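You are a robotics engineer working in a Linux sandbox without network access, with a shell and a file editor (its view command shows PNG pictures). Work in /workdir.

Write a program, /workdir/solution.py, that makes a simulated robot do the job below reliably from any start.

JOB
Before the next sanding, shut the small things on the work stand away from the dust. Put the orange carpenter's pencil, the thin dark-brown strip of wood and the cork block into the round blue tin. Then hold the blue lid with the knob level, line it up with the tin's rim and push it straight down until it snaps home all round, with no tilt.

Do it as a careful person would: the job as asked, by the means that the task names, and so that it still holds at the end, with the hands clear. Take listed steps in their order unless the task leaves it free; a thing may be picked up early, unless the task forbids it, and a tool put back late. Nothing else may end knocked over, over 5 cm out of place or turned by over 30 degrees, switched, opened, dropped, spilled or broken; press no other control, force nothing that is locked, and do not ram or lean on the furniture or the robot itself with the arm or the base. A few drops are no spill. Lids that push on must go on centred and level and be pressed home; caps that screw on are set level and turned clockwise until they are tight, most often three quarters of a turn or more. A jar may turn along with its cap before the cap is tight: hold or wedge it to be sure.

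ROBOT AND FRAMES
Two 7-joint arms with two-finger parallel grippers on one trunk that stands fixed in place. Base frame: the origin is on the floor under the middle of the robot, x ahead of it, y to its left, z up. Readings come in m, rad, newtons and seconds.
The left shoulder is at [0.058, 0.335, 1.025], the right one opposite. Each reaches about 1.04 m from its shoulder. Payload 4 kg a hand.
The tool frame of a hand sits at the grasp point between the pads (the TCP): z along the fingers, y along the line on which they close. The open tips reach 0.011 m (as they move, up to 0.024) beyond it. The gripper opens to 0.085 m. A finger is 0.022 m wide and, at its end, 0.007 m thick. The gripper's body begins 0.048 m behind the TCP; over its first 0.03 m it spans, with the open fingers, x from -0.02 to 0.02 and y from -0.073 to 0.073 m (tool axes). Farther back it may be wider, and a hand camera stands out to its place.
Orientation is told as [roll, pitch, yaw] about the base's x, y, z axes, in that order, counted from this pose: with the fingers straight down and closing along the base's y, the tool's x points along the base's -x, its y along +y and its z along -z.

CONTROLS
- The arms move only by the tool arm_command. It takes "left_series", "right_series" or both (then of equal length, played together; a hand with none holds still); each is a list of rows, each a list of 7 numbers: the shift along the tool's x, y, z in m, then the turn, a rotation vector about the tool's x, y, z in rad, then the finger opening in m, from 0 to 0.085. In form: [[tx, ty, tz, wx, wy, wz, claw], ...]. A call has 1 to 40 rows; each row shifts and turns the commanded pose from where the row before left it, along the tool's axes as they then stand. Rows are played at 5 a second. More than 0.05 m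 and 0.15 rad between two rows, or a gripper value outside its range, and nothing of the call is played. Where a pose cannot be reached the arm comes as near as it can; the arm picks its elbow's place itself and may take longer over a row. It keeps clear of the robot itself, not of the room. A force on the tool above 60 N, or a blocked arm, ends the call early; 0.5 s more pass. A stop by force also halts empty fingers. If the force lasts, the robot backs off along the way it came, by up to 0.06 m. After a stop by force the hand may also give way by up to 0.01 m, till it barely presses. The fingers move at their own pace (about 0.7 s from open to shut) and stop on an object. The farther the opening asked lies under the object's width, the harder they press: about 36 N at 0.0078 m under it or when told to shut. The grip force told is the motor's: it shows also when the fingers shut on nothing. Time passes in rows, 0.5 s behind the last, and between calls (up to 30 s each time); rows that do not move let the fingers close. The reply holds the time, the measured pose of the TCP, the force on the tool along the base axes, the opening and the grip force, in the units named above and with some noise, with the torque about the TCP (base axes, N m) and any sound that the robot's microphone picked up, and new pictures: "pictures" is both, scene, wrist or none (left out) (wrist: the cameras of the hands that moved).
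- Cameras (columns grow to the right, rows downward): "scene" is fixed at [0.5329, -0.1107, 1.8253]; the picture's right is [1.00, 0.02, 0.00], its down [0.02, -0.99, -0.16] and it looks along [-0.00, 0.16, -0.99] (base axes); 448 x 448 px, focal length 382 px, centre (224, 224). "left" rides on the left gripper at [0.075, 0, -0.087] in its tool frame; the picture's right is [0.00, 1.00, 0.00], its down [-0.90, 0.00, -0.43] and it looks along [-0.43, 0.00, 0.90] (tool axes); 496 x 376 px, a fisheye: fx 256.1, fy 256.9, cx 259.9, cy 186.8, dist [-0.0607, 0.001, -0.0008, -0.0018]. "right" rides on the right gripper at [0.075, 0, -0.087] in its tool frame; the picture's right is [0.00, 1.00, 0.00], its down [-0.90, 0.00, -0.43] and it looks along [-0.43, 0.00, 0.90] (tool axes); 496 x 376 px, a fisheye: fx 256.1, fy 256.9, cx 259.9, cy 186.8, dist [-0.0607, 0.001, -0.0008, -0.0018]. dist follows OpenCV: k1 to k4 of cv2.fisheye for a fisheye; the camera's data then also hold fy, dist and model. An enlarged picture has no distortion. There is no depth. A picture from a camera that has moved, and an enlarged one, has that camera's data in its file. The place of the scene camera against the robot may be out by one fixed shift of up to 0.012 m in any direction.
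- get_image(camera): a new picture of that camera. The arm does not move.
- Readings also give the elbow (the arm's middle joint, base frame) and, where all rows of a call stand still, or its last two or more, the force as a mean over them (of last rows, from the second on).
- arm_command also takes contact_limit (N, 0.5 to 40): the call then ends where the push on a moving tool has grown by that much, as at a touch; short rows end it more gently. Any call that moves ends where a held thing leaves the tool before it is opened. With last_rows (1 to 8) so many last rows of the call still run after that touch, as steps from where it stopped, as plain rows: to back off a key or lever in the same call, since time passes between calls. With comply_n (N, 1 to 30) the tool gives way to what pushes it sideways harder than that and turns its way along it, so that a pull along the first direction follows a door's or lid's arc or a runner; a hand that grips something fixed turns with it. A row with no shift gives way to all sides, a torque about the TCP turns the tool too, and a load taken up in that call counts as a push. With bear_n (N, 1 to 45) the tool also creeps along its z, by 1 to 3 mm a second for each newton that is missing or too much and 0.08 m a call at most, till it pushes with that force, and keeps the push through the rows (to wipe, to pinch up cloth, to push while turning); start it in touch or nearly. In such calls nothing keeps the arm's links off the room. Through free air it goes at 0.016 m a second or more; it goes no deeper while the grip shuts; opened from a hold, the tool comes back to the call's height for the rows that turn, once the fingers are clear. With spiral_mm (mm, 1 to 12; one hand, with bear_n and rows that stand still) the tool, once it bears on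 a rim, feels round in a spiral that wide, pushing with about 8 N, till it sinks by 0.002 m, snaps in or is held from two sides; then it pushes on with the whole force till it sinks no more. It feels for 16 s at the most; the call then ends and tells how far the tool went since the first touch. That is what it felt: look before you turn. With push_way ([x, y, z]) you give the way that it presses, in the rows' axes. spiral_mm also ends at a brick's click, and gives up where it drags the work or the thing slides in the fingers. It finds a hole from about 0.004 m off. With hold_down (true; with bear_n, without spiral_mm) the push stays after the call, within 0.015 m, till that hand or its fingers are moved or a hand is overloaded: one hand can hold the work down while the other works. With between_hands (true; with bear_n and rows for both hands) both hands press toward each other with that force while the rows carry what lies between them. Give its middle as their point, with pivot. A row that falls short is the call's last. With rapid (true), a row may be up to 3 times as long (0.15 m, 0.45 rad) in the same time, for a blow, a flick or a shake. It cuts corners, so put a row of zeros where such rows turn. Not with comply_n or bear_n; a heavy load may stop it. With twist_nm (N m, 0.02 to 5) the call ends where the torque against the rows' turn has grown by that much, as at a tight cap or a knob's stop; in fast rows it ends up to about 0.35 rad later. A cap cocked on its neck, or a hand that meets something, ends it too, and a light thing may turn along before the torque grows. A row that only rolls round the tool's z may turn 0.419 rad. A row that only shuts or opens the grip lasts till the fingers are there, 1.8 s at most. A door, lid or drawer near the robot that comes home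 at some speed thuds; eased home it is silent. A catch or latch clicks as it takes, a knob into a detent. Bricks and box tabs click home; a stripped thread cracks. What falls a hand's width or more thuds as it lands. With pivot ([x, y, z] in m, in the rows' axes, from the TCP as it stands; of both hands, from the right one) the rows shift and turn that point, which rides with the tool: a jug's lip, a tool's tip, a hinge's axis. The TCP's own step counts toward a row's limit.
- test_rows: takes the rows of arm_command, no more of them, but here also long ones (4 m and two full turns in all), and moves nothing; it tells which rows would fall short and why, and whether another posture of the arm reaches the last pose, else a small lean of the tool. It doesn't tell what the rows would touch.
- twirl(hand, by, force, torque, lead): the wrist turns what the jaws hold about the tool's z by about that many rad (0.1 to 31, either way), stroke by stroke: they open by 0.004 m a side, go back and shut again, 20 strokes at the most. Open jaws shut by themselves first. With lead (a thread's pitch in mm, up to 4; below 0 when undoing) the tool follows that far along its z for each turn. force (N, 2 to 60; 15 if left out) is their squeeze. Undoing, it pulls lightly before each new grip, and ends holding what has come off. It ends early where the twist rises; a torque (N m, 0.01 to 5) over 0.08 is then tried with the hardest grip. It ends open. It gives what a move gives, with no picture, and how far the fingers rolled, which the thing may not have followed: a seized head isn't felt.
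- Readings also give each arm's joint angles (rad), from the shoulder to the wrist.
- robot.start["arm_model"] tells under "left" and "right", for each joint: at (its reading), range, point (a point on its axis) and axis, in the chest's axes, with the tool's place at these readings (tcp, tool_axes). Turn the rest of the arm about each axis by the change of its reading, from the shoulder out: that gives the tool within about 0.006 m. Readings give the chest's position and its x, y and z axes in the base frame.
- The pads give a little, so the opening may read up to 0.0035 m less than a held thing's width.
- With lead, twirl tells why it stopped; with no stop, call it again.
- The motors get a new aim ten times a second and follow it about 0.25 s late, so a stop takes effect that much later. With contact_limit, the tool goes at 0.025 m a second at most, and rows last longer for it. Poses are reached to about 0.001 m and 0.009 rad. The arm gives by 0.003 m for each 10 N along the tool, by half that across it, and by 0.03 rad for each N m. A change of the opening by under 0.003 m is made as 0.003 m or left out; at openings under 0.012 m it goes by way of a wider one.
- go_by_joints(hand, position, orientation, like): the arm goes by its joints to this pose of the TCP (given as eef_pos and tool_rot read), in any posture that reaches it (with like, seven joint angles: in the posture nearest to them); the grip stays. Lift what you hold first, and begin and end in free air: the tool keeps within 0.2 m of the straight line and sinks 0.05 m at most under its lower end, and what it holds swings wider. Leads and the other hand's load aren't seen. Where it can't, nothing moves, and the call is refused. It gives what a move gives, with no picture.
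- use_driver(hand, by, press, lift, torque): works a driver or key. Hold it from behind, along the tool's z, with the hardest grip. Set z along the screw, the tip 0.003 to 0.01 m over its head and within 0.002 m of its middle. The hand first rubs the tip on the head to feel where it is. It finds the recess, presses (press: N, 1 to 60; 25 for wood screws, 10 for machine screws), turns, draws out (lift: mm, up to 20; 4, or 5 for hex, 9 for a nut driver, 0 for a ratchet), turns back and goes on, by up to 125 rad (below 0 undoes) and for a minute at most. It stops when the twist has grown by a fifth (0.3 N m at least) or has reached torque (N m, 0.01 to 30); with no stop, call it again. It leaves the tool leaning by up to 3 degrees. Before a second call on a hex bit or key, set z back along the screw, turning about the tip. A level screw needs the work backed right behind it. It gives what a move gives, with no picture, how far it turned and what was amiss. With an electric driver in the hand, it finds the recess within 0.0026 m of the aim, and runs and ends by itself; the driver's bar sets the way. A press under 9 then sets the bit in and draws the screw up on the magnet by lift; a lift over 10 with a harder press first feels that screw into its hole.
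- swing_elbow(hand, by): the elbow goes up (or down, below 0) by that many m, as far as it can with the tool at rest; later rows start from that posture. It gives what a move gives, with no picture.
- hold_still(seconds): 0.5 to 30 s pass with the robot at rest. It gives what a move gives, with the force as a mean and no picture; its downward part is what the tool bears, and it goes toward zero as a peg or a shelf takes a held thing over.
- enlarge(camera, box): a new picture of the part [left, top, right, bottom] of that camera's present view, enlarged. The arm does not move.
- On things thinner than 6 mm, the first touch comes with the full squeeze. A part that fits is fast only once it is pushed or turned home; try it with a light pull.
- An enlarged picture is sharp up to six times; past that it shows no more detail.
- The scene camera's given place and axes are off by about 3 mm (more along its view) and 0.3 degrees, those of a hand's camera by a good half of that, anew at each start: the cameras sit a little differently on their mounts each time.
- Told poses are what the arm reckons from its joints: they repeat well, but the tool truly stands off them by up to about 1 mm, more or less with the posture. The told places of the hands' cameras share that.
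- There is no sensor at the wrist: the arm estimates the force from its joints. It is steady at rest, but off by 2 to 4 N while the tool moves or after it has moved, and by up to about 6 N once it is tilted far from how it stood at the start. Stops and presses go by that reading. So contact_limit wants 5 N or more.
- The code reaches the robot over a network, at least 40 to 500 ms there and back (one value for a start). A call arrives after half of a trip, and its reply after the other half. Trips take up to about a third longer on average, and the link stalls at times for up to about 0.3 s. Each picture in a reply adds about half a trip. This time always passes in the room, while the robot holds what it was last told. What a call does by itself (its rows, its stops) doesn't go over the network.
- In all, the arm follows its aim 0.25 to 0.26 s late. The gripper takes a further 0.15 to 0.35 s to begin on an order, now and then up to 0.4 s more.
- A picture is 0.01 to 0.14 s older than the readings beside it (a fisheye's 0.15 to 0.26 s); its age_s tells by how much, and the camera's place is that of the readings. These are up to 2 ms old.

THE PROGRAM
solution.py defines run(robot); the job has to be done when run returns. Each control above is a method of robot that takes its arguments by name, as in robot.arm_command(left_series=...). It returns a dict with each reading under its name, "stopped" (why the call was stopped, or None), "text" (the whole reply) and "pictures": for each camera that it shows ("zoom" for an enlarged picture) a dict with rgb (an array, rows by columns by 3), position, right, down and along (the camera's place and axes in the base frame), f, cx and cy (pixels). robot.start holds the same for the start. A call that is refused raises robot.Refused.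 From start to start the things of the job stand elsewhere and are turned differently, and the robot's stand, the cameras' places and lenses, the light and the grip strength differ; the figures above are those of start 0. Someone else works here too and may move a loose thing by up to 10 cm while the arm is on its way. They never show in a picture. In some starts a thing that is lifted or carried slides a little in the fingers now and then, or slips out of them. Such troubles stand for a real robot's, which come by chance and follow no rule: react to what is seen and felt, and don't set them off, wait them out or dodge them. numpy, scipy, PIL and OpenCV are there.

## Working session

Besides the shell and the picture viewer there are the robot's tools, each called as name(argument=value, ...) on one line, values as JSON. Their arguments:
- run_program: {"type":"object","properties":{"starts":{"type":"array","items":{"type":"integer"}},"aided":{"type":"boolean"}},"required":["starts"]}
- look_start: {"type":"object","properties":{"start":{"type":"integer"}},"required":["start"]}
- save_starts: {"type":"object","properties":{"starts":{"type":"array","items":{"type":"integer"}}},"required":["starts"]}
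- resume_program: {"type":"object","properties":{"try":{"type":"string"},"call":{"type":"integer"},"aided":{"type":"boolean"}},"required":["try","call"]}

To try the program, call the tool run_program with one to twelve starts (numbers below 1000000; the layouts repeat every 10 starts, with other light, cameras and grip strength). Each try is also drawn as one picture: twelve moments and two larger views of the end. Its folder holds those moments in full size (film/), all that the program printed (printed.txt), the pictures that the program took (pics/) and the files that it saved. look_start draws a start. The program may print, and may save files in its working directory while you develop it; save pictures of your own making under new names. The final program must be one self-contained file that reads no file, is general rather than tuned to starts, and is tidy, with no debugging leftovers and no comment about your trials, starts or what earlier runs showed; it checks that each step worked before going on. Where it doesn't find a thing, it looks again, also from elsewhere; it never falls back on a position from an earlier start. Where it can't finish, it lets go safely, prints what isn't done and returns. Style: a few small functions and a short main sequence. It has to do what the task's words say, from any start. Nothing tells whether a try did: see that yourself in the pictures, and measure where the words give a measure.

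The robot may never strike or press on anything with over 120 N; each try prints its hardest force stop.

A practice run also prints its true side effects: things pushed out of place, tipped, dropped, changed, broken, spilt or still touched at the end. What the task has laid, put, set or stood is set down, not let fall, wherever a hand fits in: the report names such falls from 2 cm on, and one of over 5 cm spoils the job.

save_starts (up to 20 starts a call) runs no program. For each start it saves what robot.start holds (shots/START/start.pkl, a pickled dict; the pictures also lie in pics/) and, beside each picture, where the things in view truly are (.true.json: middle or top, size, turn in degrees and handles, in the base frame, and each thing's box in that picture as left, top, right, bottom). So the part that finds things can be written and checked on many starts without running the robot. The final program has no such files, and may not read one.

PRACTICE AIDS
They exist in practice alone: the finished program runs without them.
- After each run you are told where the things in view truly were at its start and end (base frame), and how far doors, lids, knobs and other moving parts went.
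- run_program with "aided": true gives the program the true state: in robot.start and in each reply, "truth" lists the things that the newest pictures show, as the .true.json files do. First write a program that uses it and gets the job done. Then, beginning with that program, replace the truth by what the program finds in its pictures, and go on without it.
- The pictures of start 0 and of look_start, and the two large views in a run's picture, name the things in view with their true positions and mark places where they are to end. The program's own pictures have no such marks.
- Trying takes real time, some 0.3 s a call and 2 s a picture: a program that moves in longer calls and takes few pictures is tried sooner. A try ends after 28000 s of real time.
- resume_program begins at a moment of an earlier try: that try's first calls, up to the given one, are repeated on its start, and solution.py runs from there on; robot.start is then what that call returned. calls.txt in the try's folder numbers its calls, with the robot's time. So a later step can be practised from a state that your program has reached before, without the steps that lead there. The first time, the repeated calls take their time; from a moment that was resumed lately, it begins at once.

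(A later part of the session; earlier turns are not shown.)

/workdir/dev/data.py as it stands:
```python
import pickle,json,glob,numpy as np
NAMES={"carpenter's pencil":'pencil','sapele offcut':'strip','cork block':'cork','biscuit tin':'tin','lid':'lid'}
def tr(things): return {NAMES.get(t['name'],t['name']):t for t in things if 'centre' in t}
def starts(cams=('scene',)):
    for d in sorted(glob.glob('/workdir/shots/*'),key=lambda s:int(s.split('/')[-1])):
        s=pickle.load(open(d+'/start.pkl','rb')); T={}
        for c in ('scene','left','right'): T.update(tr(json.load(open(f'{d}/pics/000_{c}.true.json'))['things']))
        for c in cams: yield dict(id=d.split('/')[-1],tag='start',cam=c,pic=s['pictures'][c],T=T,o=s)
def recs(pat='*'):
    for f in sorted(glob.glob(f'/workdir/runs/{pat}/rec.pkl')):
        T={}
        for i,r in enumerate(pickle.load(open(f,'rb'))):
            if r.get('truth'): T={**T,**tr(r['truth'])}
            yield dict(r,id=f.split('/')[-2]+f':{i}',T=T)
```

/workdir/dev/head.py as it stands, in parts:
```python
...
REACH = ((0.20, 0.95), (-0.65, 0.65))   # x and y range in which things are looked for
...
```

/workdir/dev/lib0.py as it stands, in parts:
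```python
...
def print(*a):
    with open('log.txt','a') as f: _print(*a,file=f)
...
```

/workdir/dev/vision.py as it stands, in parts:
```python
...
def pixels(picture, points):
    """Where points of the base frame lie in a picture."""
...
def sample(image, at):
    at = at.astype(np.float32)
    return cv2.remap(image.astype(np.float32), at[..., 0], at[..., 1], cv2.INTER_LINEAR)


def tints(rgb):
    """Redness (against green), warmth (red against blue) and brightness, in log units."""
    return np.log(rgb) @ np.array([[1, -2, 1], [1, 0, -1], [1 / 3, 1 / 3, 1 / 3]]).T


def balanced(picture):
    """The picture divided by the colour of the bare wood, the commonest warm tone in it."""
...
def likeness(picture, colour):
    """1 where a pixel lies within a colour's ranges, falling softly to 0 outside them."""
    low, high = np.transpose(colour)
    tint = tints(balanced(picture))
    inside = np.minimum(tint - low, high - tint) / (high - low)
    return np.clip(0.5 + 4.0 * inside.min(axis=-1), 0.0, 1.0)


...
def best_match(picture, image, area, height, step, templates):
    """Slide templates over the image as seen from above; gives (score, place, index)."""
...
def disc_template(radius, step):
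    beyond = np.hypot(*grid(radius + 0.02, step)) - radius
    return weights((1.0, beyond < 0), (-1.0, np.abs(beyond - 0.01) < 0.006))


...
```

```bash
cd /workdir && cat > dev/t4.py <<'E'
import sys; sys.path.insert(0,'dev')
from data import *
exec(open('dev/head.py').read()+open('dev/vision.py').read())
np.set_printoptions(precision=2,suppress=True,linewidth=170)
S={}
for r in list(starts())+list(recs('006*')):
    T=r['T'];pic=r['pic'];tag=r['tag'].split()[0]
    if 'tin' not in T or tag not in('start','scene','tin','over','placed') or 'lid' in r['tag'] or 'end' in r['tag']: continue
    c=np.array(T['tin']['centre']);c[2]=0.859
    t=tints(balanced(pic))
    for nm,rad in (('in',0.04),('out',0.088)):
        a=np.linspace(0,6.28,60); P=c+rad*np.stack([np.cos(a),np.sin(a),0*a],-1)
        v=sample(t,pixels(pic,P)[None])[0]
        S.setdefault((tag,nm),[]).append(np.percentile(v,[15,50,85],axis=0).T.ravel())
for k,v in sorted(S.items()):
    v=np.array(v); print(k,len(v),'\n  p10',np.percentile(v,10,axis=0),'\n  p90',np.percentile(v,90,axis=0))
E
python3 dev/t4.py
```

```text
('over', 'in') 18 
  p10 [-0.08 -0.06 -0.05 -0.3  -0.27 -0.08 -0.89 -0.46 -0.33] 
  p90 [ 0.06  0.08  0.26  0.29  0.34  0.38 -0.64 -0.29  0.43]
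('over', 'out') 18 
  p10 [-0.05  0.08  0.12 -0.42 -0.32 -0.13 -1.45 -0.51 -0.31] 
  p90 [ 0.07  0.11  0.14 -0.37 -0.26  0.25 -0.53 -0.41 -0.06]
('placed', 'in') 18 
  p10 [-0.08  0.06  0.1  -0.32 -0.27 -0.22 -0.85 -0.53 -0.21] 
  p90 [ 0.06  0.08  0.14 -0.29 -0.25  0.32 -0.48 -0.05  0.47]
('placed', 'out') 18 
  p10 [ 0.05  0.1   0.14 -0.42 -0.34 -0.18 -0.72 -0.5  -0.31] 
  p90 [ 0.1   0.13  0.18 -0.36 -0.24 -0.06 -0.58 -0.38  0.05]
('scene', 'in') 19 
  p10 [-0.09  0.    0.07 -0.29 -0.27 -0.26 -0.49 -0.13  0.02] 
  p90 [ 0.06  0.08  0.28 -0.21  0.25  0.33  0.21  0.35  0.51]
('scene', 'out') 19 
  p10 [ 0.05  0.08  0.13 -0.43 -0.37 -0.28 -0.43 -0.12  0.18] 
  p90 [ 0.07  0.12  0.15 -0.37 -0.27 -0.15 -0.08  0.33  0.57]
('start', 'in') 40 
  p10 [ 0.04  0.06  0.07 -0.32 -0.3  -0.3  -0.17  0.03  0.27] 
  p90 [ 0.07  0.08  0.09 -0.28 -0.26 -0.24  0.49  0.58  0.6 ]
('start', 'out') 40 
  p10 [ 0.04  0.07  0.12 -0.44 -0.36 -0.31 -0.55 -0.12  0.31] 
  p90 [ 0.08  0.11  0.15 -0.39 -0.29 -0.23 -0.11  0.35  0.6 ]
('tin', 'in') 7 
  p10 [-0.08  0.05  0.13 -0.33 -0.2   0.32 -0.96 -0.39 -0.25] 
  p90 [-0.06  0.06  0.14 -0.31 -0.17  0.33 -0.69 -0.35 -0.21]
('tin', 'out') 7 
  p10 [ 0.05  0.09  0.13 -0.42 -0.26 -0.18 -0.96 -0.34 -0.18] 
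  p90 [ 0.07  0.11  0.14 -0.4  -0.23 -0.15 -0.5  -0.28 -0.09]
```

```bash
cd /workdir && ls runs/006_start3 runs/007_start3; cut -c1-260 runs/006_start3/printed.txt | sed -e 's/ q \[[^]]*\]//; s/ T \[[^]]*\]//' | sed -n '1,16p;52,74p'
```

```text
runs/006_start3:
calls.txt
film
film.png
pics
printed.txt
rec.pkl
solution.py

runs/007_start3:
calls.txt
film
film.png
log.txt
pics
printed.txt
rec.pkl
solution.py
4.1 l joints got [0.4498, 0.6003, 1.0499] [0.0, 0.002, 2.201] F [-0.3, -3.7, 0.1] gap 0.0853 0.1 []
8.3 r joints got [0.4499, -0.6004, 1.0497] [0.002, 0.004, -2.202] F [0.8, 0.7, 0.3] gap 0.0853 0.0 []
11.7 r -> [0.662, -0.17, 0.92] -3.00 got [0.6621, -0.1694, 0.9204] [0.002, 0.0, -3.002] F [1.0, 0.5, -0.3] gap 0.04 0.2 []
13.0 r -> [0.662, -0.17, 0.808] -3.00 got [0.6627, -0.1702, 0.8088] [0.002, 0.0, -3.002] F [1.5, 0.7, 0.9] gap 0.04 0.1 []
16.4 r -> [0.662, -0.17, 0.771] -3.00 got [0.6619, -0.1702, 0.7781] [0.0, -0.002, -3.002] F [0.6, -0.3, 0.6] gap 0.04 0.0 ['stopped in row 13 (right hand): the force on the tool changed by as 
17.1 r -> [0.662, -0.17, 0.7806] -3.00 got [0.662, -0.17, 0.7803] [0.002, 0.0, -3.002] F [1.0, 0.5, -0.3] gap 0.04 0.1 []
18.5 r grip 0.0 got [0.6621, -0.17, 0.7803] [0.002, 0.0, -3.002] F [1.1, 0.6, -0.4] gap 0.0127 43.7 []
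20.1 r -> [0.662, -0.17, 0.9043] -3.00 got [0.662, -0.17, 0.904] [0.002, -0.002, -3.002] F [0.5, 0.5, -1.4] gap 0.0127 44.2 []
      MOVED carpenter's pencil [0.662, -0.17, 0.759] -172.0 -> [0.662, -0.17, 0.883] -172.0 tilt 0 rel [ 0.     0.    -0.021]
23.0 r -> [0.44, 0.05, 0.9043] -2.40 got [0.4401, 0.0497, 0.9045] [0.0, 0.002, -2.401] F [0.7, -0.1, -0.1] gap 0.0127 43.5 []
      MOVED carpenter's pencil [0.662, -0.17, 0.883] -172.0 -> [0.44, 0.05, 0.884] -138.0 tilt 0 rel [-0.0001  0.0003 -0.0205]
23.8 r -> [0.4293, 0.0615, 0.9043] -2.40 got [0.4288, 0.0614, 0.904] [0.0, 0.002, -2.401] F [0.4, -0.4, -0.3] gap 0.0127 43.8 []
27.6 r -> [0.4293, 0.0615, 0.8243] -2.40 got [0.4287, 0.0613, 0.8242] [-0.002, 0.0, -2.401] F [0.6, 0.8, -0.3] gap 0.0127 44.1 []
30.2 r -> [0.4293, 0.0615, 0.7893] -2.40 got [0.4286, 0.0624, 0.8025] [-0.002, 0.002, -2.403] F [0.5, 1.2, 0.5] gap 0.0127 43.7 ['stopped in row 10 (right hand): the force on the tool changed by 
31.4 r grip 0.023 got [0.4295, 0.0614, 0.8022] [-0.002, 0.002, -2.403] F [0.5, 0.5, -0.3] gap 0.0227 0.1 []
32.7 r -> [0.4293, 0.0615, 0.93] -2.40 got [0.429, 0.0616, 0.9303] [-0.002, 0.002, -2.403] F [0.9, 0.2, -0.3] gap 0.0227 0.1 []
86.4 l -> [0.4401, 0.0504, 0.95] 2.31 got [0.4394, 0.0508, 0.9499] [0.0, 0.002, 2.309] F [-0.4, -1.3, -1.3] gap 0.0707 0.0 []
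89.6 l -> [0.45, 0.6, 1.05] 2.20 got [0.4495, 0.6007, 1.0492] [0.002, 0.004, 2.199] F [-2.4, -3.2, -1.0] gap 0.0707 0.0 []
94.1 r -> [0.44, 0.05, 0.93] -2.00 got [0.4412, 0.0494, 0.93] [-0.003, 0.0, -2.004] F [0.2, 0.9, 0.6] gap 0.0397 0.1 []
95.6 r -> [0.44, 0.05, 0.9] -2.00 got [0.4413, 0.0496, 0.9003] [-0.003, -0.002, -2.004] F [-0.1, 1.8, 0.1] gap 0.0397 0.1 []
97.5 r -> [0.45, -0.2, 0.93] -2.00 got [0.4502, -0.2005, 0.9303] [-0.005, 0.003, -2.004] F [0.3, 1.5, -0.4] gap 0.0397 0.1 []
98.6 r -> [0.45, -0.2, 0.85] -2.00 got [0.4504, -0.1998, 0.85] [-0.005, -0.002, -2.005] F [-0.1, 1.7, 0.3] gap 0.0397 0.1 []
99.5 r -> [0.45, -0.2, 0.85] -2.00 got [0.4502, -0.2, 0.8503] [-0.004, 0.0, -2.005] F [-0.2, 1.8, -0.5] gap 0.0397 0.1 []
102.8 r -> [0.45, -0.2, 0.79] -2.00 got [0.4505, -0.1995, 0.8146] [-0.004, 0.0, -2.005] F [1.3, 0.2, 2.2] gap 0.0397 0.0 ['stopped in row 14 (right hand): the force on the tool changed by as much 
103.6 r -> [0.45, -0.2, 0.8166] -2.00 got [0.4503, -0.1997, 0.8167] [-0.004, 0.0, -2.005] F [0.8, 0.4, 0.2] gap 0.0397 0.0 []
105.0 r grip 0.0 got [0.4503, -0.1996, 0.8167] [-0.004, 0.0, -2.005] F [0.8, 1.1, 0.5] gap 0.0208 44.3 []
106.9 r -> [0.45, -0.2, 0.925] -2.00 got [0.451, -0.1999, 0.9254] [-0.004, 0.0, -2.005] F [-1.2, 1.4, -1.9] gap 0.0208 43.3 []
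      MOVED lid [0.451, -0.201, 0.791] -180.0 -> [0.451, -0.201, 0.899] 180.0 tilt 0 rel [ 0.     -0.0011 -0.0264]
109.8 r -> [0.44, 0.05, 0.925] -2.00 got [0.4408, 0.05, 0.9249] [-0.002, -0.002, -2.006] F [-0.4, -0.7, -2.1] gap 0.0208 43.8 []
      MOVED lid [0.451, -0.201, 0.899] 180.0 -> [0.441, 0.049, 0.899] 180.0 tilt 0 rel [ 0.0002 -0.001  -0.0259]
110.7 r -> [0.4398, 0.051, 0.915] -2.00 got [0.4408, 0.0516, 0.915] [-0.004, 0.0, -2.004] F [-0.2, 1.8, -1.4] gap 0.0208 43.4 []
113.5 r -> [0.4398, 0.051, 0.87] -2.00 got [0.4405, 0.0505, 0.8891] [-0.004, 0.0, -2.004] F [-1.5, 0.6, -0.9] gap 0.0208 43.6 ['stopped in row 11 (right hand): the force on the tool changed b
      MOVED lid [0.441, 0.049, 0.899] 180.0 -> [0.441, 0.05, 0.863] 180.0 tilt 0 rel [ 0.0005 -0.0005 -0.0261]
{'name': 'lid', 'centre': [0.441, 0.05, 0.863], 'size': [0.202, 0.202, 0.034], 'yaw': 180.0, 'tilt': 0, 'foot_top_z': [0.846, 0.88], 'handles': [[0.441, 0.05, 0.876]]}
114.7 r -> [0.4398, 0.051, 0.8871] -2.00 got [0.4407, 0.0508, 0.889] [-0.004, 0.0, -2.004] F [-3.1, -0.9, 2.7] gap 0.0208 43.6 []
115.9 r -> [0.4398, 0.051, 0.8851] -2.00 got [0.4406, 0.0509, 0.8888] [-0.004, 0.0, -2.004] F [-2.8, -0.9, 5.9] gap 0.0208 43.8 []
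117.1 r -> [0.4398, 0.051, 0.8831] -2.00 got [0.44, 0.0508, 0.8877] [-0.004, 0.0, -2.004] F [-4.1, -2.3, 8.5] gap 0.0208 43.4 ['heard: snap']
{'name': 'lid', 'centre': [0.441, 0.05, 0.862], 'size': [0.202, 0.202, 0.034], 'yaw': 180.0, 'tilt': 0, 'foot_top_z': [0.845, 0.879], 'handles': [[0.441, 0.05, 0.874]]}
118.0 r -> [0.4398, 0.051, 0.8877] -2.00 got [0.4401, 0.0509, 0.8878] [-0.004, 0.0, -2.004] F [-2.7, -0.4, 0.0] gap 0.0208 44.4 []
```

```bash
cd /workdir && df -h . | tail -1; du -sh runs; python3 - <<'E'
import sys; sys.path.insert(0,'dev')
from data import *
import numpy as np
S=[r['o'] for r in starts()]
print([k for k in S[0].keys()])
for k in ('chest position','left_eef_pos','right_eef_pos','left_tool_rot','right_tool_rot'):
    v=np.array([s[k] for s in S]); print(k,v.min(0),v.max(0))
print(np.array([s['chest axes'] for s in S]).std(0).max())
E
cat > dev/t5.py <<'E'
import sys; sys.path.insert(0,'dev')
from data import *
exec(open('dev/head.py').read()+open('dev/vision.py').read())
np.set_printoptions(precision=3,suppress=True,linewidth=170)
METAL=((-0.08,0.28),(-0.54,-0.06),(-1.0,1.0))
S={}
for r in list(starts())+list(recs('006*')):
    T=r['T'];pic=r['pic'];tag=r['tag'].split()[0]
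    if 'tin' not in T or tag not in('start','scene','tin','over','placed') or 'lid' in r['tag'] or 'end' in r['tag'] or 'drop' in r['tag']: continue
    c=np.array(T['tin']['centre']);c[2]=0.859
    im=likeness(pic,METAL)
    if r['cam']=='scene':
        best=max((best_match(pic,im,REACH,z,0.004,[disc_template(0.098,0.004)]) for z in np.arange(0.6,1.05,0.02)),key=lambda m:m[0])
        uv=pixels(pic,c); cv2.circle(im,tuple(uv.astype(int)),45,0,-1)
        b2=max((best_match(pic,im,REACH,z,0.004,[disc_template(0.098,0.004)]) for z in np.arange(0.6,1.05,0.02)),key=lambda m:m[0])
    else:
        best=b2=best_match(pic,im,[(c[0]-.13,c[0]+.13),(c[1]-.13,c[1]+.13)],0.859,0.004,[disc_template(0.098,0.004)])
    S.setdefault(r['tag'],[]).append([best[0],np.linalg.norm((best[1]-c)[:2]),best[1][2],b2[0]])
for k,v in sorted(S.items()):
    v=np.array(v); print(f'{k:30}',len(v),'min',v.min(0),'med',np.median(v,0),'max',v.max(0))
E
python3 dev/t5.py
```

```text
/dev/vda        252G  1.7G   80G   3% /
229M	runs
['stopped', 'text', 'clock', 'left_eef_pos', 'left_tool_rot', 'left_wrist_force', 'left_wrist_torque', 'left_finger_gap', 'left_grasp_force', 'left_joint angles', 'left_elbow', 'right_eef_pos', 'right_tool_rot', 'right_wrist_force', 'right_wrist_torque', 'right_finger_gap', 'right_grasp_force', 'right_joint angles', 'right_elbow', 'chest position', 'chest axes', 'pictures', 'arm_model']
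chest position [-2.0000e-04 -2.0000e-04  1.0246e+00] [2.000e-04 2.000e-04 1.025e+00]
left_eef_pos [0.3444 0.0654 1.0716] [0.4549 0.2258 1.1798]
right_eef_pos [ 0.3441 -0.3313  1.077 ] [ 0.4416 -0.1094  1.1766]
left_tool_rot [-0.002 -0.002 -0.004] [0.002 0.007 0.002]
right_tool_rot [-0.004 -0.003 -0.004] [0.002 0.002 0.002]
0.00017320508075688773
over carpenter's pencil        6 min [0.657 0.003 0.859 0.657] med [0.679 0.003 0.859 0.679] max [0.686 0.006 0.859 0.686]
over cork block                6 min [0.41  0.003 0.859 0.41 ] med [0.436 0.003 0.859 0.436] max [0.443 0.003 0.859 0.443]
over sapele offcut             6 min [0.627 0.003 0.859 0.627] med [0.649 0.003 0.859 0.649] max [0.662 0.008 0.859 0.662]
placed carpenter's pencil      6 min [0.791 0.003 0.859 0.791] med [0.808 0.003 0.859 0.808] max [0.821 0.003 0.859 0.821]
placed cork block              6 min [0.654 0.003 0.859 0.654] med [0.681 0.003 0.859 0.681] max [0.693 0.003 0.859 0.693]
placed sapele offcut           6 min [0.744 0.003 0.859 0.744] med [0.787 0.003 0.859 0.787] max [0.806 0.003 0.859 0.806]
scene                          6 min [0.761 0.021 0.92  0.432] med [0.826 0.037 0.94  0.453] max [0.905 0.045 0.96  0.529]
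scene after cork block         6 min [0.531 0.021 0.92  0.43 ] med [0.595 0.038 0.94  0.454] max [0.656 0.048 0.96  0.529]
scene after sapele offcut      6 min [0.655 0.021 0.92  0.432] med [0.722 0.037 0.94  0.455] max [0.787 0.045 0.96  0.529]
start                          40 min [0.52  0.004 0.62  0.366] med [0.794 0.028 0.93  0.468] max [0.905 0.716 1.04  0.662]
tin                            7 min [0.636 0.003 0.859 0.636] med [0.672 0.003 0.859 0.672] max [0.679 0.003 0.859 0.679]
```

```bash
cd /workdir && cat > dev/v4.py <<'E'
import sys; sys.path.insert(0,'dev')
from data import *
exec(open('dev/head.py').read()+open('dev/vision.py').read())
rs=[r for r in recs('006*') if r['tag']=='scene after cork block']
rows=[]
for r in rs[:6]:
    pic=r['pic']; 
    xs=np.arange(0.1,0.75,0.0025); ys=np.arange(0.35,-0.35,-0.0025)
    plane=np.stack(np.meshgrid(xs,ys,[0.859]),-1)[:,:,0]
    at=pixels(pic,plane)
    v=sample(pic['rgb'],at).astype(np.uint8)
    c=r['T']['tin']['centre']; cv2.circle(v,(int((c[0]-.1)/.0025),int((.35-c[1])/.0025)),39,(255,0,0),1)
    ims=[v]
    for M in (((-0.08,0.28),(-0.54,-0.06),(-1.0,1.0)),((-0.08,0.28),(-0.50,-0.06),(-0.65,1.0))):
        ims.append(np.dstack([(sample(likeness(pic,M),at)*255).astype(np.uint8)]*3))
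    rows.append(np.vstack(ims))
cv2.imwrite('pics/a.png',np.hstack(rows)[...,::-1])
E
python3 dev/v4.py
```

```text
(no output)
```

View /workdir/pics/a.png

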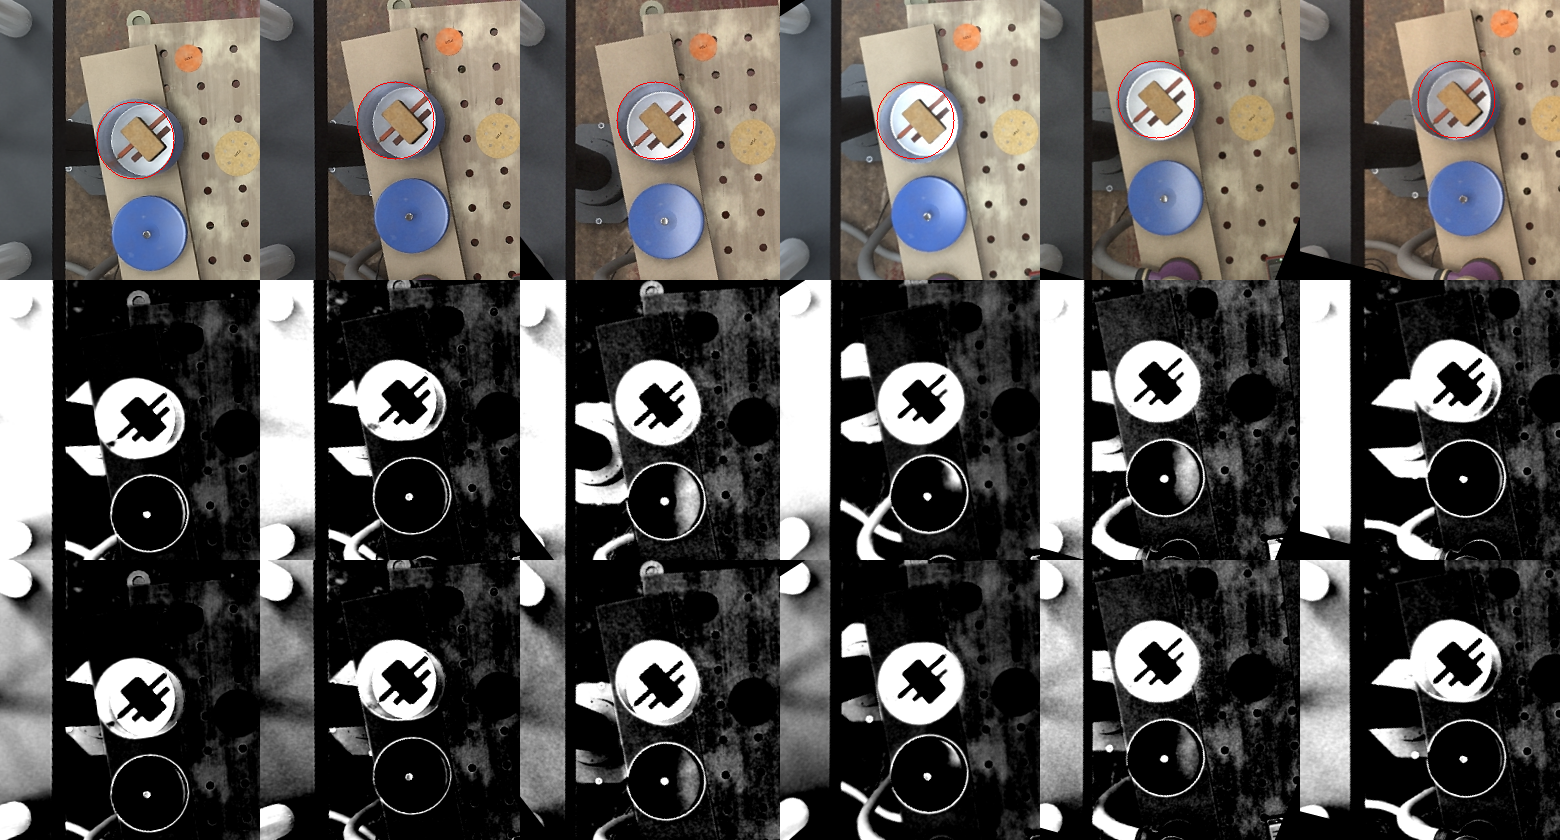

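```bash
cd /workdir && cp dev/head.py dev/head_old.py && cp dev/vision.py dev/vision_old.py && cat > dev/head.py <<'E'
"""Put the pencil, the wood strip and the cork block into the blue tin and snap its lid on."""
from collections import namedtuple

import cv2
import numpy as np
from numpy.linalg import norm
from scipy.optimize import least_squares
from scipy.spatial.transform import Rotation

# Colours are ranges of (redness, warmth, brightness), in log units against bare wood.
ORANGE = ((0.13, 0.60), (0.20, 1.00), (-0.36, 0.40))
DARK_BROWN = ((0.13, 0.50), (0.10, 0.65), (-0.90, -0.32))
REDDISH = ((0.14, 0.60), (-0.05, 1.10), (-1.60, 0.40))
TAN = ((-0.135, 0.02), (0.16, 0.52), (-0.85, 0.40))
BLUE = ((-0.15, 0.60), (-1.60, -0.48), (-1.80, 0.70))
METAL = ((-0.08, 0.28), (-0.54, -0.06), (-1.00, 1.00))

# A small thing: the ways it can lie (length, width, height); its colour from afar, and the wider
# range that it shows in the hand's shadow or in the tin; its place in the tin, as a yaw and a
# sideways offset from the middle. The two bars lie side by side and the cork across them.
Thing = namedtuple("Thing", "name sizes colour close_colour yaw offset")
THINGS = [
    Thing("pencil", [(0.170, 0.013, 0.007)], ORANGE, REDDISH, -2.4, -0.015),
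    Thing("wood strip", [(0.130, 0.016, 0.006)], DARK_BROWN, REDDISH, -2.4, 0.017),
    Thing("cork block", [(0.110, 0.060, 0.030), (0.110, 0.030, 0.060)], TAN, TAN, -0.83, 0.0),
]
TIN_RADIUS, TIN_DEPTH = 0.098, 0.081
LID_RADIUS = 0.101
LID_SKIRT = 0.0125      # from the lid's foot up to the edge that is seen from above
LID_CROWN = 0.006       # from that edge up to the foot of the knob
LID_OVERLAP = 0.014     # how far the foot of the shut lid lies below the rim
KNOB_WIDTH, KNOB_HEIGHT = 0.021, 0.016

UP = np.array([0.0, 0.0, 1.0])
STAND = ((0.28, 0.95), (-0.65, 0.65))   # x and y range in which things are looked for
CLEARANCE = 0.02        # between the rim and what is carried over it
TRIES = 6

SHOULDER = np.array([0.058, 0.335, 1.025])      # these poses are the left arm's
PARKING = np.array([0.45, 0.60, 1.05])
PARKING_JOINTS = [-0.85, 0.43, -0.38, 1.33, 0.16, 1.41, 1.41]
LOOKOUTS = np.array([[0.60, 0.32, 1.05], [0.50, 0.05, 1.05]])
EASY_YAW = 2.25         # the wrist rolls freely for a quarter turn either side of this
ARM_REACH, HAND_LENGTH = 0.71, 0.31             # shoulder to wrist, wrist to TCP
WIDE_OPEN = 0.085
FINGERS_DOWN = Rotation.from_rotvec([0.0, np.pi, 0.0])

Bar = namedtuple("Bar", "centre yaw size score")        # centre: the middle of its upper face
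Disc = namedtuple("Disc", "centre normal score")
Grasp = namedtuple("Grasp", "foot normal yaw width height")     # foot: between the fingertips


class Setback(Exception):
    """A step did not work out and has to start over."""


E
cat > dev/vision.py <<'E'
# ---------------------------------------------------------------- pictures

def pixels(picture, points):
    """Where points of the base frame lie in a picture."""
    rays = points - picture["position"]
    x, y, z = (rays @ picture[axis] for axis in ("right", "down", "along"))
    if "dist" in picture:
        radius = np.hypot(x, y) + 1e-12
        angle = np.minimum(np.arctan2(radius, z), 1.45)
        scale = angle * np.polyval([*picture["dist"][::-1], 1.0], angle ** 2) / radius
    else:
        scale = 1.0 / np.maximum(z, 1e-3)
    return np.stack([picture["f"] * scale * x + picture["cx"],
                     picture.get("fy", picture["f"]) * scale * y + picture["cy"]], -1) - 0.5


def sample(image, at):
    at = at.astype(np.float32)
    return cv2.remap(image.astype(np.float32), at[..., 0], at[..., 1], cv2.INTER_LINEAR)


def top_view(picture, image, area, height, step):
    """The image as it lies on a level plane; gives it and the place of each of its cells."""
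    xs, ys = (np.arange(low, high, step) for low, high in area)
    plane = np.stack(np.meshgrid(xs, ys, [height], indexing="ij"), -1)[:, :, 0]
    return sample(image, pixels(picture, plane)), plane


def around(point, span):
    return point[:2, None] + np.array([-span, span])


def tints(rgb):
    """Redness (against green), warmth (red against blue) and brightness, in log units."""
    return np.log(rgb) @ np.array([[1, -2, 1], [1, 0, -1], [1 / 3, 1 / 3, 1 / 3]]).T


def balanced(picture):
    """The picture divided by the colour of the bare wood, the commonest warm tone in it."""
    rgb = cv2.GaussianBlur(picture["rgb"].astype(np.float32), (0, 0), 0.6) + 8.0
    colours = rgb[::3, ::3].reshape(-1, 3)
    tint = tints(colours)
    wood, window = np.array([170.0, 150.0, 125.0]), (0.15, 0.22, 0.50)
    for _ in range(5):
        near = np.all(np.abs(tint - tints(wood)) < window, axis=1)
        if near.any():
            wood, window = np.median(colours[near], axis=0), (0.05, 0.10, 0.35)
    return rgb / wood


def likeness(picture, colour):
    """1 where a pixel lies within a colour's ranges, falling softly to 0 outside them."""
    low, high = np.transpose(colour)
    tint = tints(balanced(picture))
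    inside = np.minimum(tint - low, high - tint) / (high - low)
    return np.clip(0.5 + 4.0 * inside.min(axis=-1), 0.0, 1.0)


def blue_excess(picture):
    """About 0 on wood and in the dark, higher on bare metal, highest on blue paint."""
    rgb = balanced(picture)
    return rgb[..., 2] - rgb[..., 0]


# ---------------------------------------------------------------- rough search

def grid(extent, step):
    axis = step * np.arange(-int(extent / step), int(extent / step) + 1)
    return np.meshgrid(axis, axis, indexing="ij")


def weights(*zones):
    """A template that sums the means over some (weight, mask) zones."""
    return sum(weight * mask / max(mask.sum(), 1) for weight, mask in zones).astype(np.float32)


def bar_template(size, yaw, step):
    """Rewards a filled bar, its ends most, and penalises what goes on beyond its sides or ends."""
    x, y = grid(np.hypot(*size[:2]) / 2 + 0.018, step)
    along = np.abs(x * np.cos(yaw) + y * np.sin(yaw)) - size[0] / 2
    across = np.abs(y * np.cos(yaw) - x * np.sin(yaw)) - size[1] / 2
    body = (along < 0) & (across < -0.001)
    return weights((0.5, body), (0.5, body & (along > -0.02)),
                   (-1.0, (along < 0) & (np.abs(across - 0.007) < 0.004)),
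                   (-0.8, (across < 0) & (np.abs(along - 0.011) < 0.006)))


def best_match(picture, image, area, height, step, templates):
    """Slide templates over the top view of an area; gives (score, place, index)."""
    half = max(map(len, templates)) // 2
    view, plane = top_view(picture, image, np.add(area, [-half * step, half * step]), height, step)
    matches = []
    for index, template in enumerate(templates):
        _, score, _, (col, row) = cv2.minMaxLoc(cv2.matchTemplate(view, template, cv2.TM_CCORR))
        matches.append((score, plane[row + len(template) // 2, col + len(template) // 2], index))
    return max(matches, key=lambda match: match[0])


def find_bar(picture, colour, sizes, area, height, step=0.003):
    """The best match for a bar in an area, taking its top to lie at about this height."""
    poses = [(size, yaw) for size in sizes for yaw in np.radians(np.arange(0, 180, 4))]
    score, centre, index = best_match(picture, likeness(picture, colour), area, height, step,
                                      [bar_template(size, yaw, step) for size, yaw in poses])
    return Bar(centre, poses[index][1], poses[index][0], score)


def find_disc(picture, colour, radius, area, heights, step=0.004):
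    """The best match for a level disc in an area, at one of these heights."""
    beyond = np.hypot(*grid(radius + 0.02, step)) - radius
    template = weights((1.0, np.abs(beyond + 0.015) < 0.015), (-1.0, np.abs(beyond - 0.01) < 0.006))
    image = likeness(picture, colour)
    score, centre, _ = max((best_match(picture, image, area, height, step, [template])
                            for height in heights), key=lambda match: match[0])
    return Disc(centre, UP, score)


# ---------------------------------------------------------------- close measuring

def fit_outline(picture, image, outline, values, widths, least):
    """Move an outline onto the edges where the image falls by at least `least` going outward.

    outline(values) gives points and outward normals. The edges are sought within each of
    `widths` in turn. Gives the fitted values and which points of the outline lie on an edge.
    """
    for width in widths:
        points, normals = outline(values)
        base = pixels(picture, points)
        way = pixels(picture, points + 0.001 * normals) - base
        run = pixels(picture, points + 0.001 * np.cross(UP, normals)) - base
        across = np.stack([run[:, 1], -run[:, 0]], -1)
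        across *= np.sign(np.sum(across * way, axis=1))[:, None]
        across /= norm(across, axis=1)[:, None] + 1e-12
        span = min(int(1000 * width * np.median(norm(way, axis=1))) + 4, 100)
        edges, strength = steepest_falls(image, base, across, span)
        seen, start = strength > least, np.array(values, float)

        def misses(trial):
            return np.sum((pixels(picture, outline(trial)[0]) - edges) * across, axis=1)

        values = least_squares(lambda trial: np.r_[misses(trial)[seen], 20 * (trial - start)],
                               start, loss="cauchy", f_scale=max(0.4, 100 * width), x_scale="jac").x
    return values, seen & (np.abs(misses(values)) < 1.2)


def steepest_falls(image, points, ways, span):
    """Where and by how much the image falls most, within `span` pixels of each point."""
    steps = np.arange(-span, span + 0.1, 0.5)
    profile = sample(image, points[:, None] + steps[:, None] * ways[:, None])
    fall = cv2.GaussianBlur(profile[:, :-6] - profile[:, 6:], (5, 1), 1.0)
    peak = np.argmax(fall[:, 1:-1], axis=1) + 1
    before, at, after = (fall[np.arange(len(points)), peak + shift] for shift in (-1, 0, 1))
    between = np.clip((before - after) / np.minimum(2 * (before - 2 * at + after), -1e-6), -1, 1)
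    return points + (steps[peak + 3] + 0.5 * between)[:, None] * ways, at


def fit_bar(picture, colour, bar):
    """Refine a bar on its edges; its known length gives its height. None if it doesn't fit."""
    spread = np.linspace(-0.7, 0.7, 20)
    sides = np.repeat([[1, 0], [-1, 0], [0, 1], [0, -1]], len(spread), axis=0)
    places = sides + np.tile(spread, 4)[:, None] * np.abs(sides[:, ::-1])

    def outline(values):
        axes = Rotation.from_rotvec(values[3] * UP).as_matrix()[:, :2].T
        return values[:3] + (places * (bar.size[0] / 2, values[4] / 2)) @ axes, sides @ axes

    values, on_edge = fit_outline(picture, likeness(picture, colour), outline,
                                  [*bar.centre, bar.yaw, bar.size[1]], (0.015, 0.006, 0.002), 0.15)
    support = on_edge.reshape(4, -1).mean(axis=1)
    fits = (support.min() > 0.15 and support.mean() > 0.5 and 0.8 < values[4] / bar.size[1] < 1.3
            and abs(values[2] - bar.centre[2]) < 0.035)
    return Bar(values[:3], values[3], bar.size, support.mean()) if fits else None


def fit_disc(picture, disc, radius, least, tilting):
    """Refine a circle on its edge; its known radius gives its height. None if it doesn't fit."""
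    angles = np.linspace(0, 2 * np.pi, 180, endpoint=False)
    ring = np.stack([np.cos(angles), np.sin(angles), 0 * angles], -1)

    def lean(values):
        return Rotation.from_rotvec([*values[3:], 0.0] if tilting else np.zeros(3))

    def outline(values):
        normals = lean(values).apply(ring)
        return values[:3] + radius * normals, normals

    start = [*disc.centre, *(swing(UP, disc.normal).as_rotvec()[:2] if tilting else ())]
    values, on_edge = fit_outline(picture, blue_excess(picture), outline, start,
                                  (0.03, 0.012, 0.004, 0.002), least)
    level = lean(values).magnitude() < np.radians(1.2)      # finer than the camera can tell
    normal = UP if level else lean(values).apply(UP)
    return Disc(values[:3], normal, on_edge.mean()) if on_edge.mean() > 0.45 else None


def swing(start, end):
    """The shortest turn that takes one direction to another."""
    return Rotation.align_vectors([end], [start])[0]


def see_bar(picture, thing, near, span, rises):
    """A thing in a hand's picture, sought around a point and so far above it; or None."""
    for rise in rises:
        bar = find_bar(picture, thing.close_colour, thing.sizes, around(near, span),
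                       near[2] + rise, 0.002)
        bar = bar.score > 0.4 and fit_bar(picture, thing.close_colour, bar)
        if bar:
            return bar
    return None


def see_rim(picture, near):
    """The middle of the tin's rim in a hand's picture, or None."""
    rim = find_disc(picture, METAL, TIN_RADIUS, around(near, 0.13),
                    near[2] + np.arange(-0.14, 0.03, 0.02))
    rim = fit_disc(picture, rim, TIN_RADIUS, 0.04, tilting=False)
    return rim and rim.centre


def see_lid(picture, near):
    """The lid's edge in a hand's picture, level or not, or None."""
    lid = find_disc(picture, BLUE, LID_RADIUS, around(near, 0.13),
                    near[2] + np.arange(-0.09, 0.1, 0.015))
    return fit_disc(picture, lid, LID_RADIUS, 0.1, tilting=True)


def floor_cover(picture, colour, rim):
    """How much of the tin's floor shows a colour, in square metres."""
    view, plane = top_view(picture, likeness(picture, colour), around(rim, TIN_RADIUS),
                           rim[2] - TIN_DEPTH + 0.007, 0.002)
    return np.sum(view[norm(plane[..., :2] - rim[:2], axis=-1) < TIN_RADIUS] > 0.5) * 0.002 ** 2


E
cat > dev/t6.py <<'E'
import sys,time; sys.path.insert(0,'dev')
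from data import *
exec(open('dev/head.py').read()+open('dev/vision.py').read())
np.set_printoptions(precision=2,suppress=True,linewidth=170)
S={};rng=np.random.default_rng(0)
TH=dict(zip(('pencil','strip','cork'),THINGS))
def add(k,v): S.setdefault(k,[]).append(v)
for r in list(starts())+list(recs('006*')):
    T=r['T'];pic=r['pic'];tag=r['tag']
    n=NAMES.get(tag.split(' ',1)[-1]); t0=time.process_time()
    if r['cam']=='scene':
        if 'end' in tag or 'drop' in tag or 'tin' not in T or 'lid' not in T: continue
        c=np.array(T['tin']['centre']);c[2]=0.859
        d=find_disc(pic,METAL,TIN_RADIUS,STAND,np.arange(0.65,1.05,0.02))
        add('TIN '+tag,[d.score,norm((d.centre-c)[:2])*1000,d.centre[2],time.process_time()-t0])
        d=find_disc(pic,BLUE,LID_RADIUS,STAND,np.arange(0.74,0.9,0.02))
        add('LID '+tag,[d.score,norm((d.centre-T['lid']['centre'])[:2])*1000,d.centre[2]])
        continue
    if n in TH:
        th=TH[n]; t=T[n]; c=np.array(t['centre'])+[0,0,t['size'][2]/2]
        b=see_bar(pic,th,c+rng.uniform(-.01,.01,3),0.13 if tag.startswith('hover') else 0.04,(0,.045,.09) if tag.startswith('hover') else (0,))
        add(tag,[b.score,*((b.centre-c)*1000),time.process_time()-t0] if b else [0,0,0,0,0])
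    if tag=='tin' or tag.startswith(('over','placed')) and n!='lid':
        c=np.array(T['tin']['centre']);c[2]=0.859; t0=time.process_time()
        d=see_rim(pic,c+rng.uniform(-.05,.05,3)*[1,1,0]+[0,0,0.0])
        add('RIM '+tag,[1,*((d-c)*1000),time.process_time()-t0] if d is not None else [0,0,0,0,0])
        if not tag.startswith('over'): add('COVER '+tag,[floor_cover(pic,REDDISH,c)*1e4,floor_cover(pic,TAN,c)*1e4])
    if n=='lid':
        c=np.array(T['lid']['centre']);c[2]+=LID_SKIRT-0.017
        d=see_lid(pic,c+rng.uniform(-.03,.03,3))
        add(tag,[d.score,*((d.centre-c)*1000),np.degrees(np.arccos(d.normal[2]))-T['lid']['tilt'],time.process_time()-t0] if d else [0]*6)
for k,v in sorted(S.items()):
    v=np.array(v); print(f'{k:32}',len(v),'min',v.min(0),'max',v.max(0))
E
python3 dev/t6.py
```

```text
COVER placed carpenter's pencil  6 min [21.04  0.  ] max [22.12  0.04]
COVER placed cork block          6 min [23.68 76.96] max [24.48 81.76]
COVER placed sapele offcut       6 min [36.44  0.  ] max [38.64  0.  ]
COVER tin                        7 min [16.56 78.36] max [17.8 84.2]
LID scene                        1 min [ 0.97 14.    0.76] max [ 0.97 14.    0.76]
LID scene after cork block       6 min [0.88 2.83 0.76] max [ 0.97 16.49  0.78]
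LID scene after sapele offcut    6 min [0.88 2.83 0.76] max [ 0.97 16.49  0.78]
LID start                        40 min [0.65 2.   0.74] max [ 1.   20.    0.78]
RIM over carpenter's pencil      6 min [ 1.   -3.   -3.45 -0.82  0.05] max [1.   2.98 0.79 4.86 0.05]
RIM over cork block              6 min [ 1.   -4.15 -1.57 -3.51  0.05] max [1.   2.19 3.18 2.15 0.05]
RIM over sapele offcut           6 min [ 1.   -2.06 -3.83 -0.39  0.05] max [1.   1.7  1.29 5.38 0.05]
RIM placed carpenter's pencil    6 min [ 1.   -3.19 -3.59 -0.79  0.05] max [1.   1.44 0.81 4.63 0.05]
RIM placed cork block            6 min [ 1.   -4.78 -1.22 -3.37  0.05] max [1.   1.95 3.13 2.6  0.05]
RIM placed sapele offcut         6 min [ 1.   -3.73 -3.68 -0.48  0.05] max [1.   1.15 0.81 4.93 0.05]
RIM tin                          7 min [ 1.   -2.08 -3.69 -0.43  0.05] max [1.   1.5  0.99 4.86 0.05]
TIN scene                        1 min [ 0.86 36.06  0.93  0.09] max [ 0.86 36.06  0.93  0.09]
TIN scene after cork block       6 min [ 0.68 17.2   0.91  0.09] max [ 0.82 40.79  0.95  0.1 ]
TIN scene after sapele offcut    6 min [ 0.68 17.2   0.91  0.09] max [ 0.83 44.05  0.95  0.09]
TIN start                        40 min [0.52 0.   0.87 0.09] max [ 0.87 46.04  0.95  0.13]
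gripped lid                      7 min [ 0.74 -2.48 -3.94 -0.84  0.    0.06] max [0.75 0.79 0.57 4.77 0.   0.07]
hover carpenter's pencil         6 min [ 0.95 -3.17 -2.98 -3.37  0.09] max [0.97 3.38 0.86 2.62 0.12]
hover cork block                 6 min [  1.    -4.12  -2.72 -10.04   0.11] max [1.   3.9  0.86 0.16 0.12]
hover lid                        7 min [ 0.92 -3.24 -4.67 -3.1   0.    0.06] max [ 0.93  0.74 -0.26  2.59  0.    0.06]
hover sapele offcut              6 min [ 0.95 -1.29 -2.85 -4.02  0.08] max [1.   3.13 0.28 2.16 0.09]
lifted carpenter's pencil        6 min [ 0.85 -3.1  -2.03 -1.63  0.11] max [0.88 1.8  1.   3.06 0.14]
lifted cork block                6 min [ 0.    0.   -2.94 -3.74  0.  ] max [0.85 6.29 1.09 2.23 0.15]
lifted lid                       7 min [ 0.73 -2.18 -3.91 -0.26  0.    0.06] max [0.88 0.87 0.29 4.7  0.   0.06]
lifted sapele offcut             6 min [ 0.81 -1.37 -1.64 -2.24  0.1 ] max [0.95 1.03 1.75 4.08 0.11]
low carpenter's pencil           6 min [ 0.97 -2.49 -2.72 -1.86  0.11] max [0.99 0.66 0.71 2.84 0.16]
low cork block                   6 min [ 0.9  -3.94 -2.93 -8.68  0.14] max [ 1.    1.92  0.94 -0.26  0.14]
low lid                          7 min [ 0.86 -1.73 -4.78 -1.4   0.    0.06] max [0.87 1.48 0.73 4.42 0.   0.07]
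low sapele offcut                6 min [ 0.95 -1.05 -1.99 -2.82  0.1 ] max [1.   1.3  1.33 3.3  0.11]
over carpenter's pencil          6 min [ 0.57 -2.55 -2.89 -2.39  0.11] max [ 0.81  0.96  0.95 11.38  0.13]
over cork block                  6 min [ 0.72 -0.75 -4.14 -4.2   0.13] max [ 0.86  4.73 -0.44  1.5   0.14]
over lid                         6 min [ 0.74 -2.31 -4.41 -0.8   0.    0.06] max [0.75 1.02 0.04 5.02 0.31 0.06]
over sapele offcut               6 min [ 0.53 -2.21 -1.48  0.42  0.1 ] max [ 0.8   9.3  11.35  9.41  0.11]
placed carpenter's pencil        6 min [ 1.   -3.04 -3.74 -1.65  0.1 ] max [1.   1.12 1.1  3.29 0.11]
placed cork block                6 min [ 0.99 -4.83 -1.22 -9.66  0.13] max [ 1.    1.46  3.64 -3.88  0.14]
placed sapele offcut             6 min [ 0.99 -4.76 -4.96 -6.39  0.1 ] max [ 1.    0.36  0.32 -1.5   0.1 ]
snapped lid                      6 min [ 0.73 -2.65 -3.76 -0.65  0.    0.06] max [0.74 1.42 0.27 4.45 0.06 0.06]
touch lid                        6 min [ 0.74 -2.42 -4.53 -0.42  0.    0.06] max [0.74 1.09 0.12 4.68 0.07 0.06]
```

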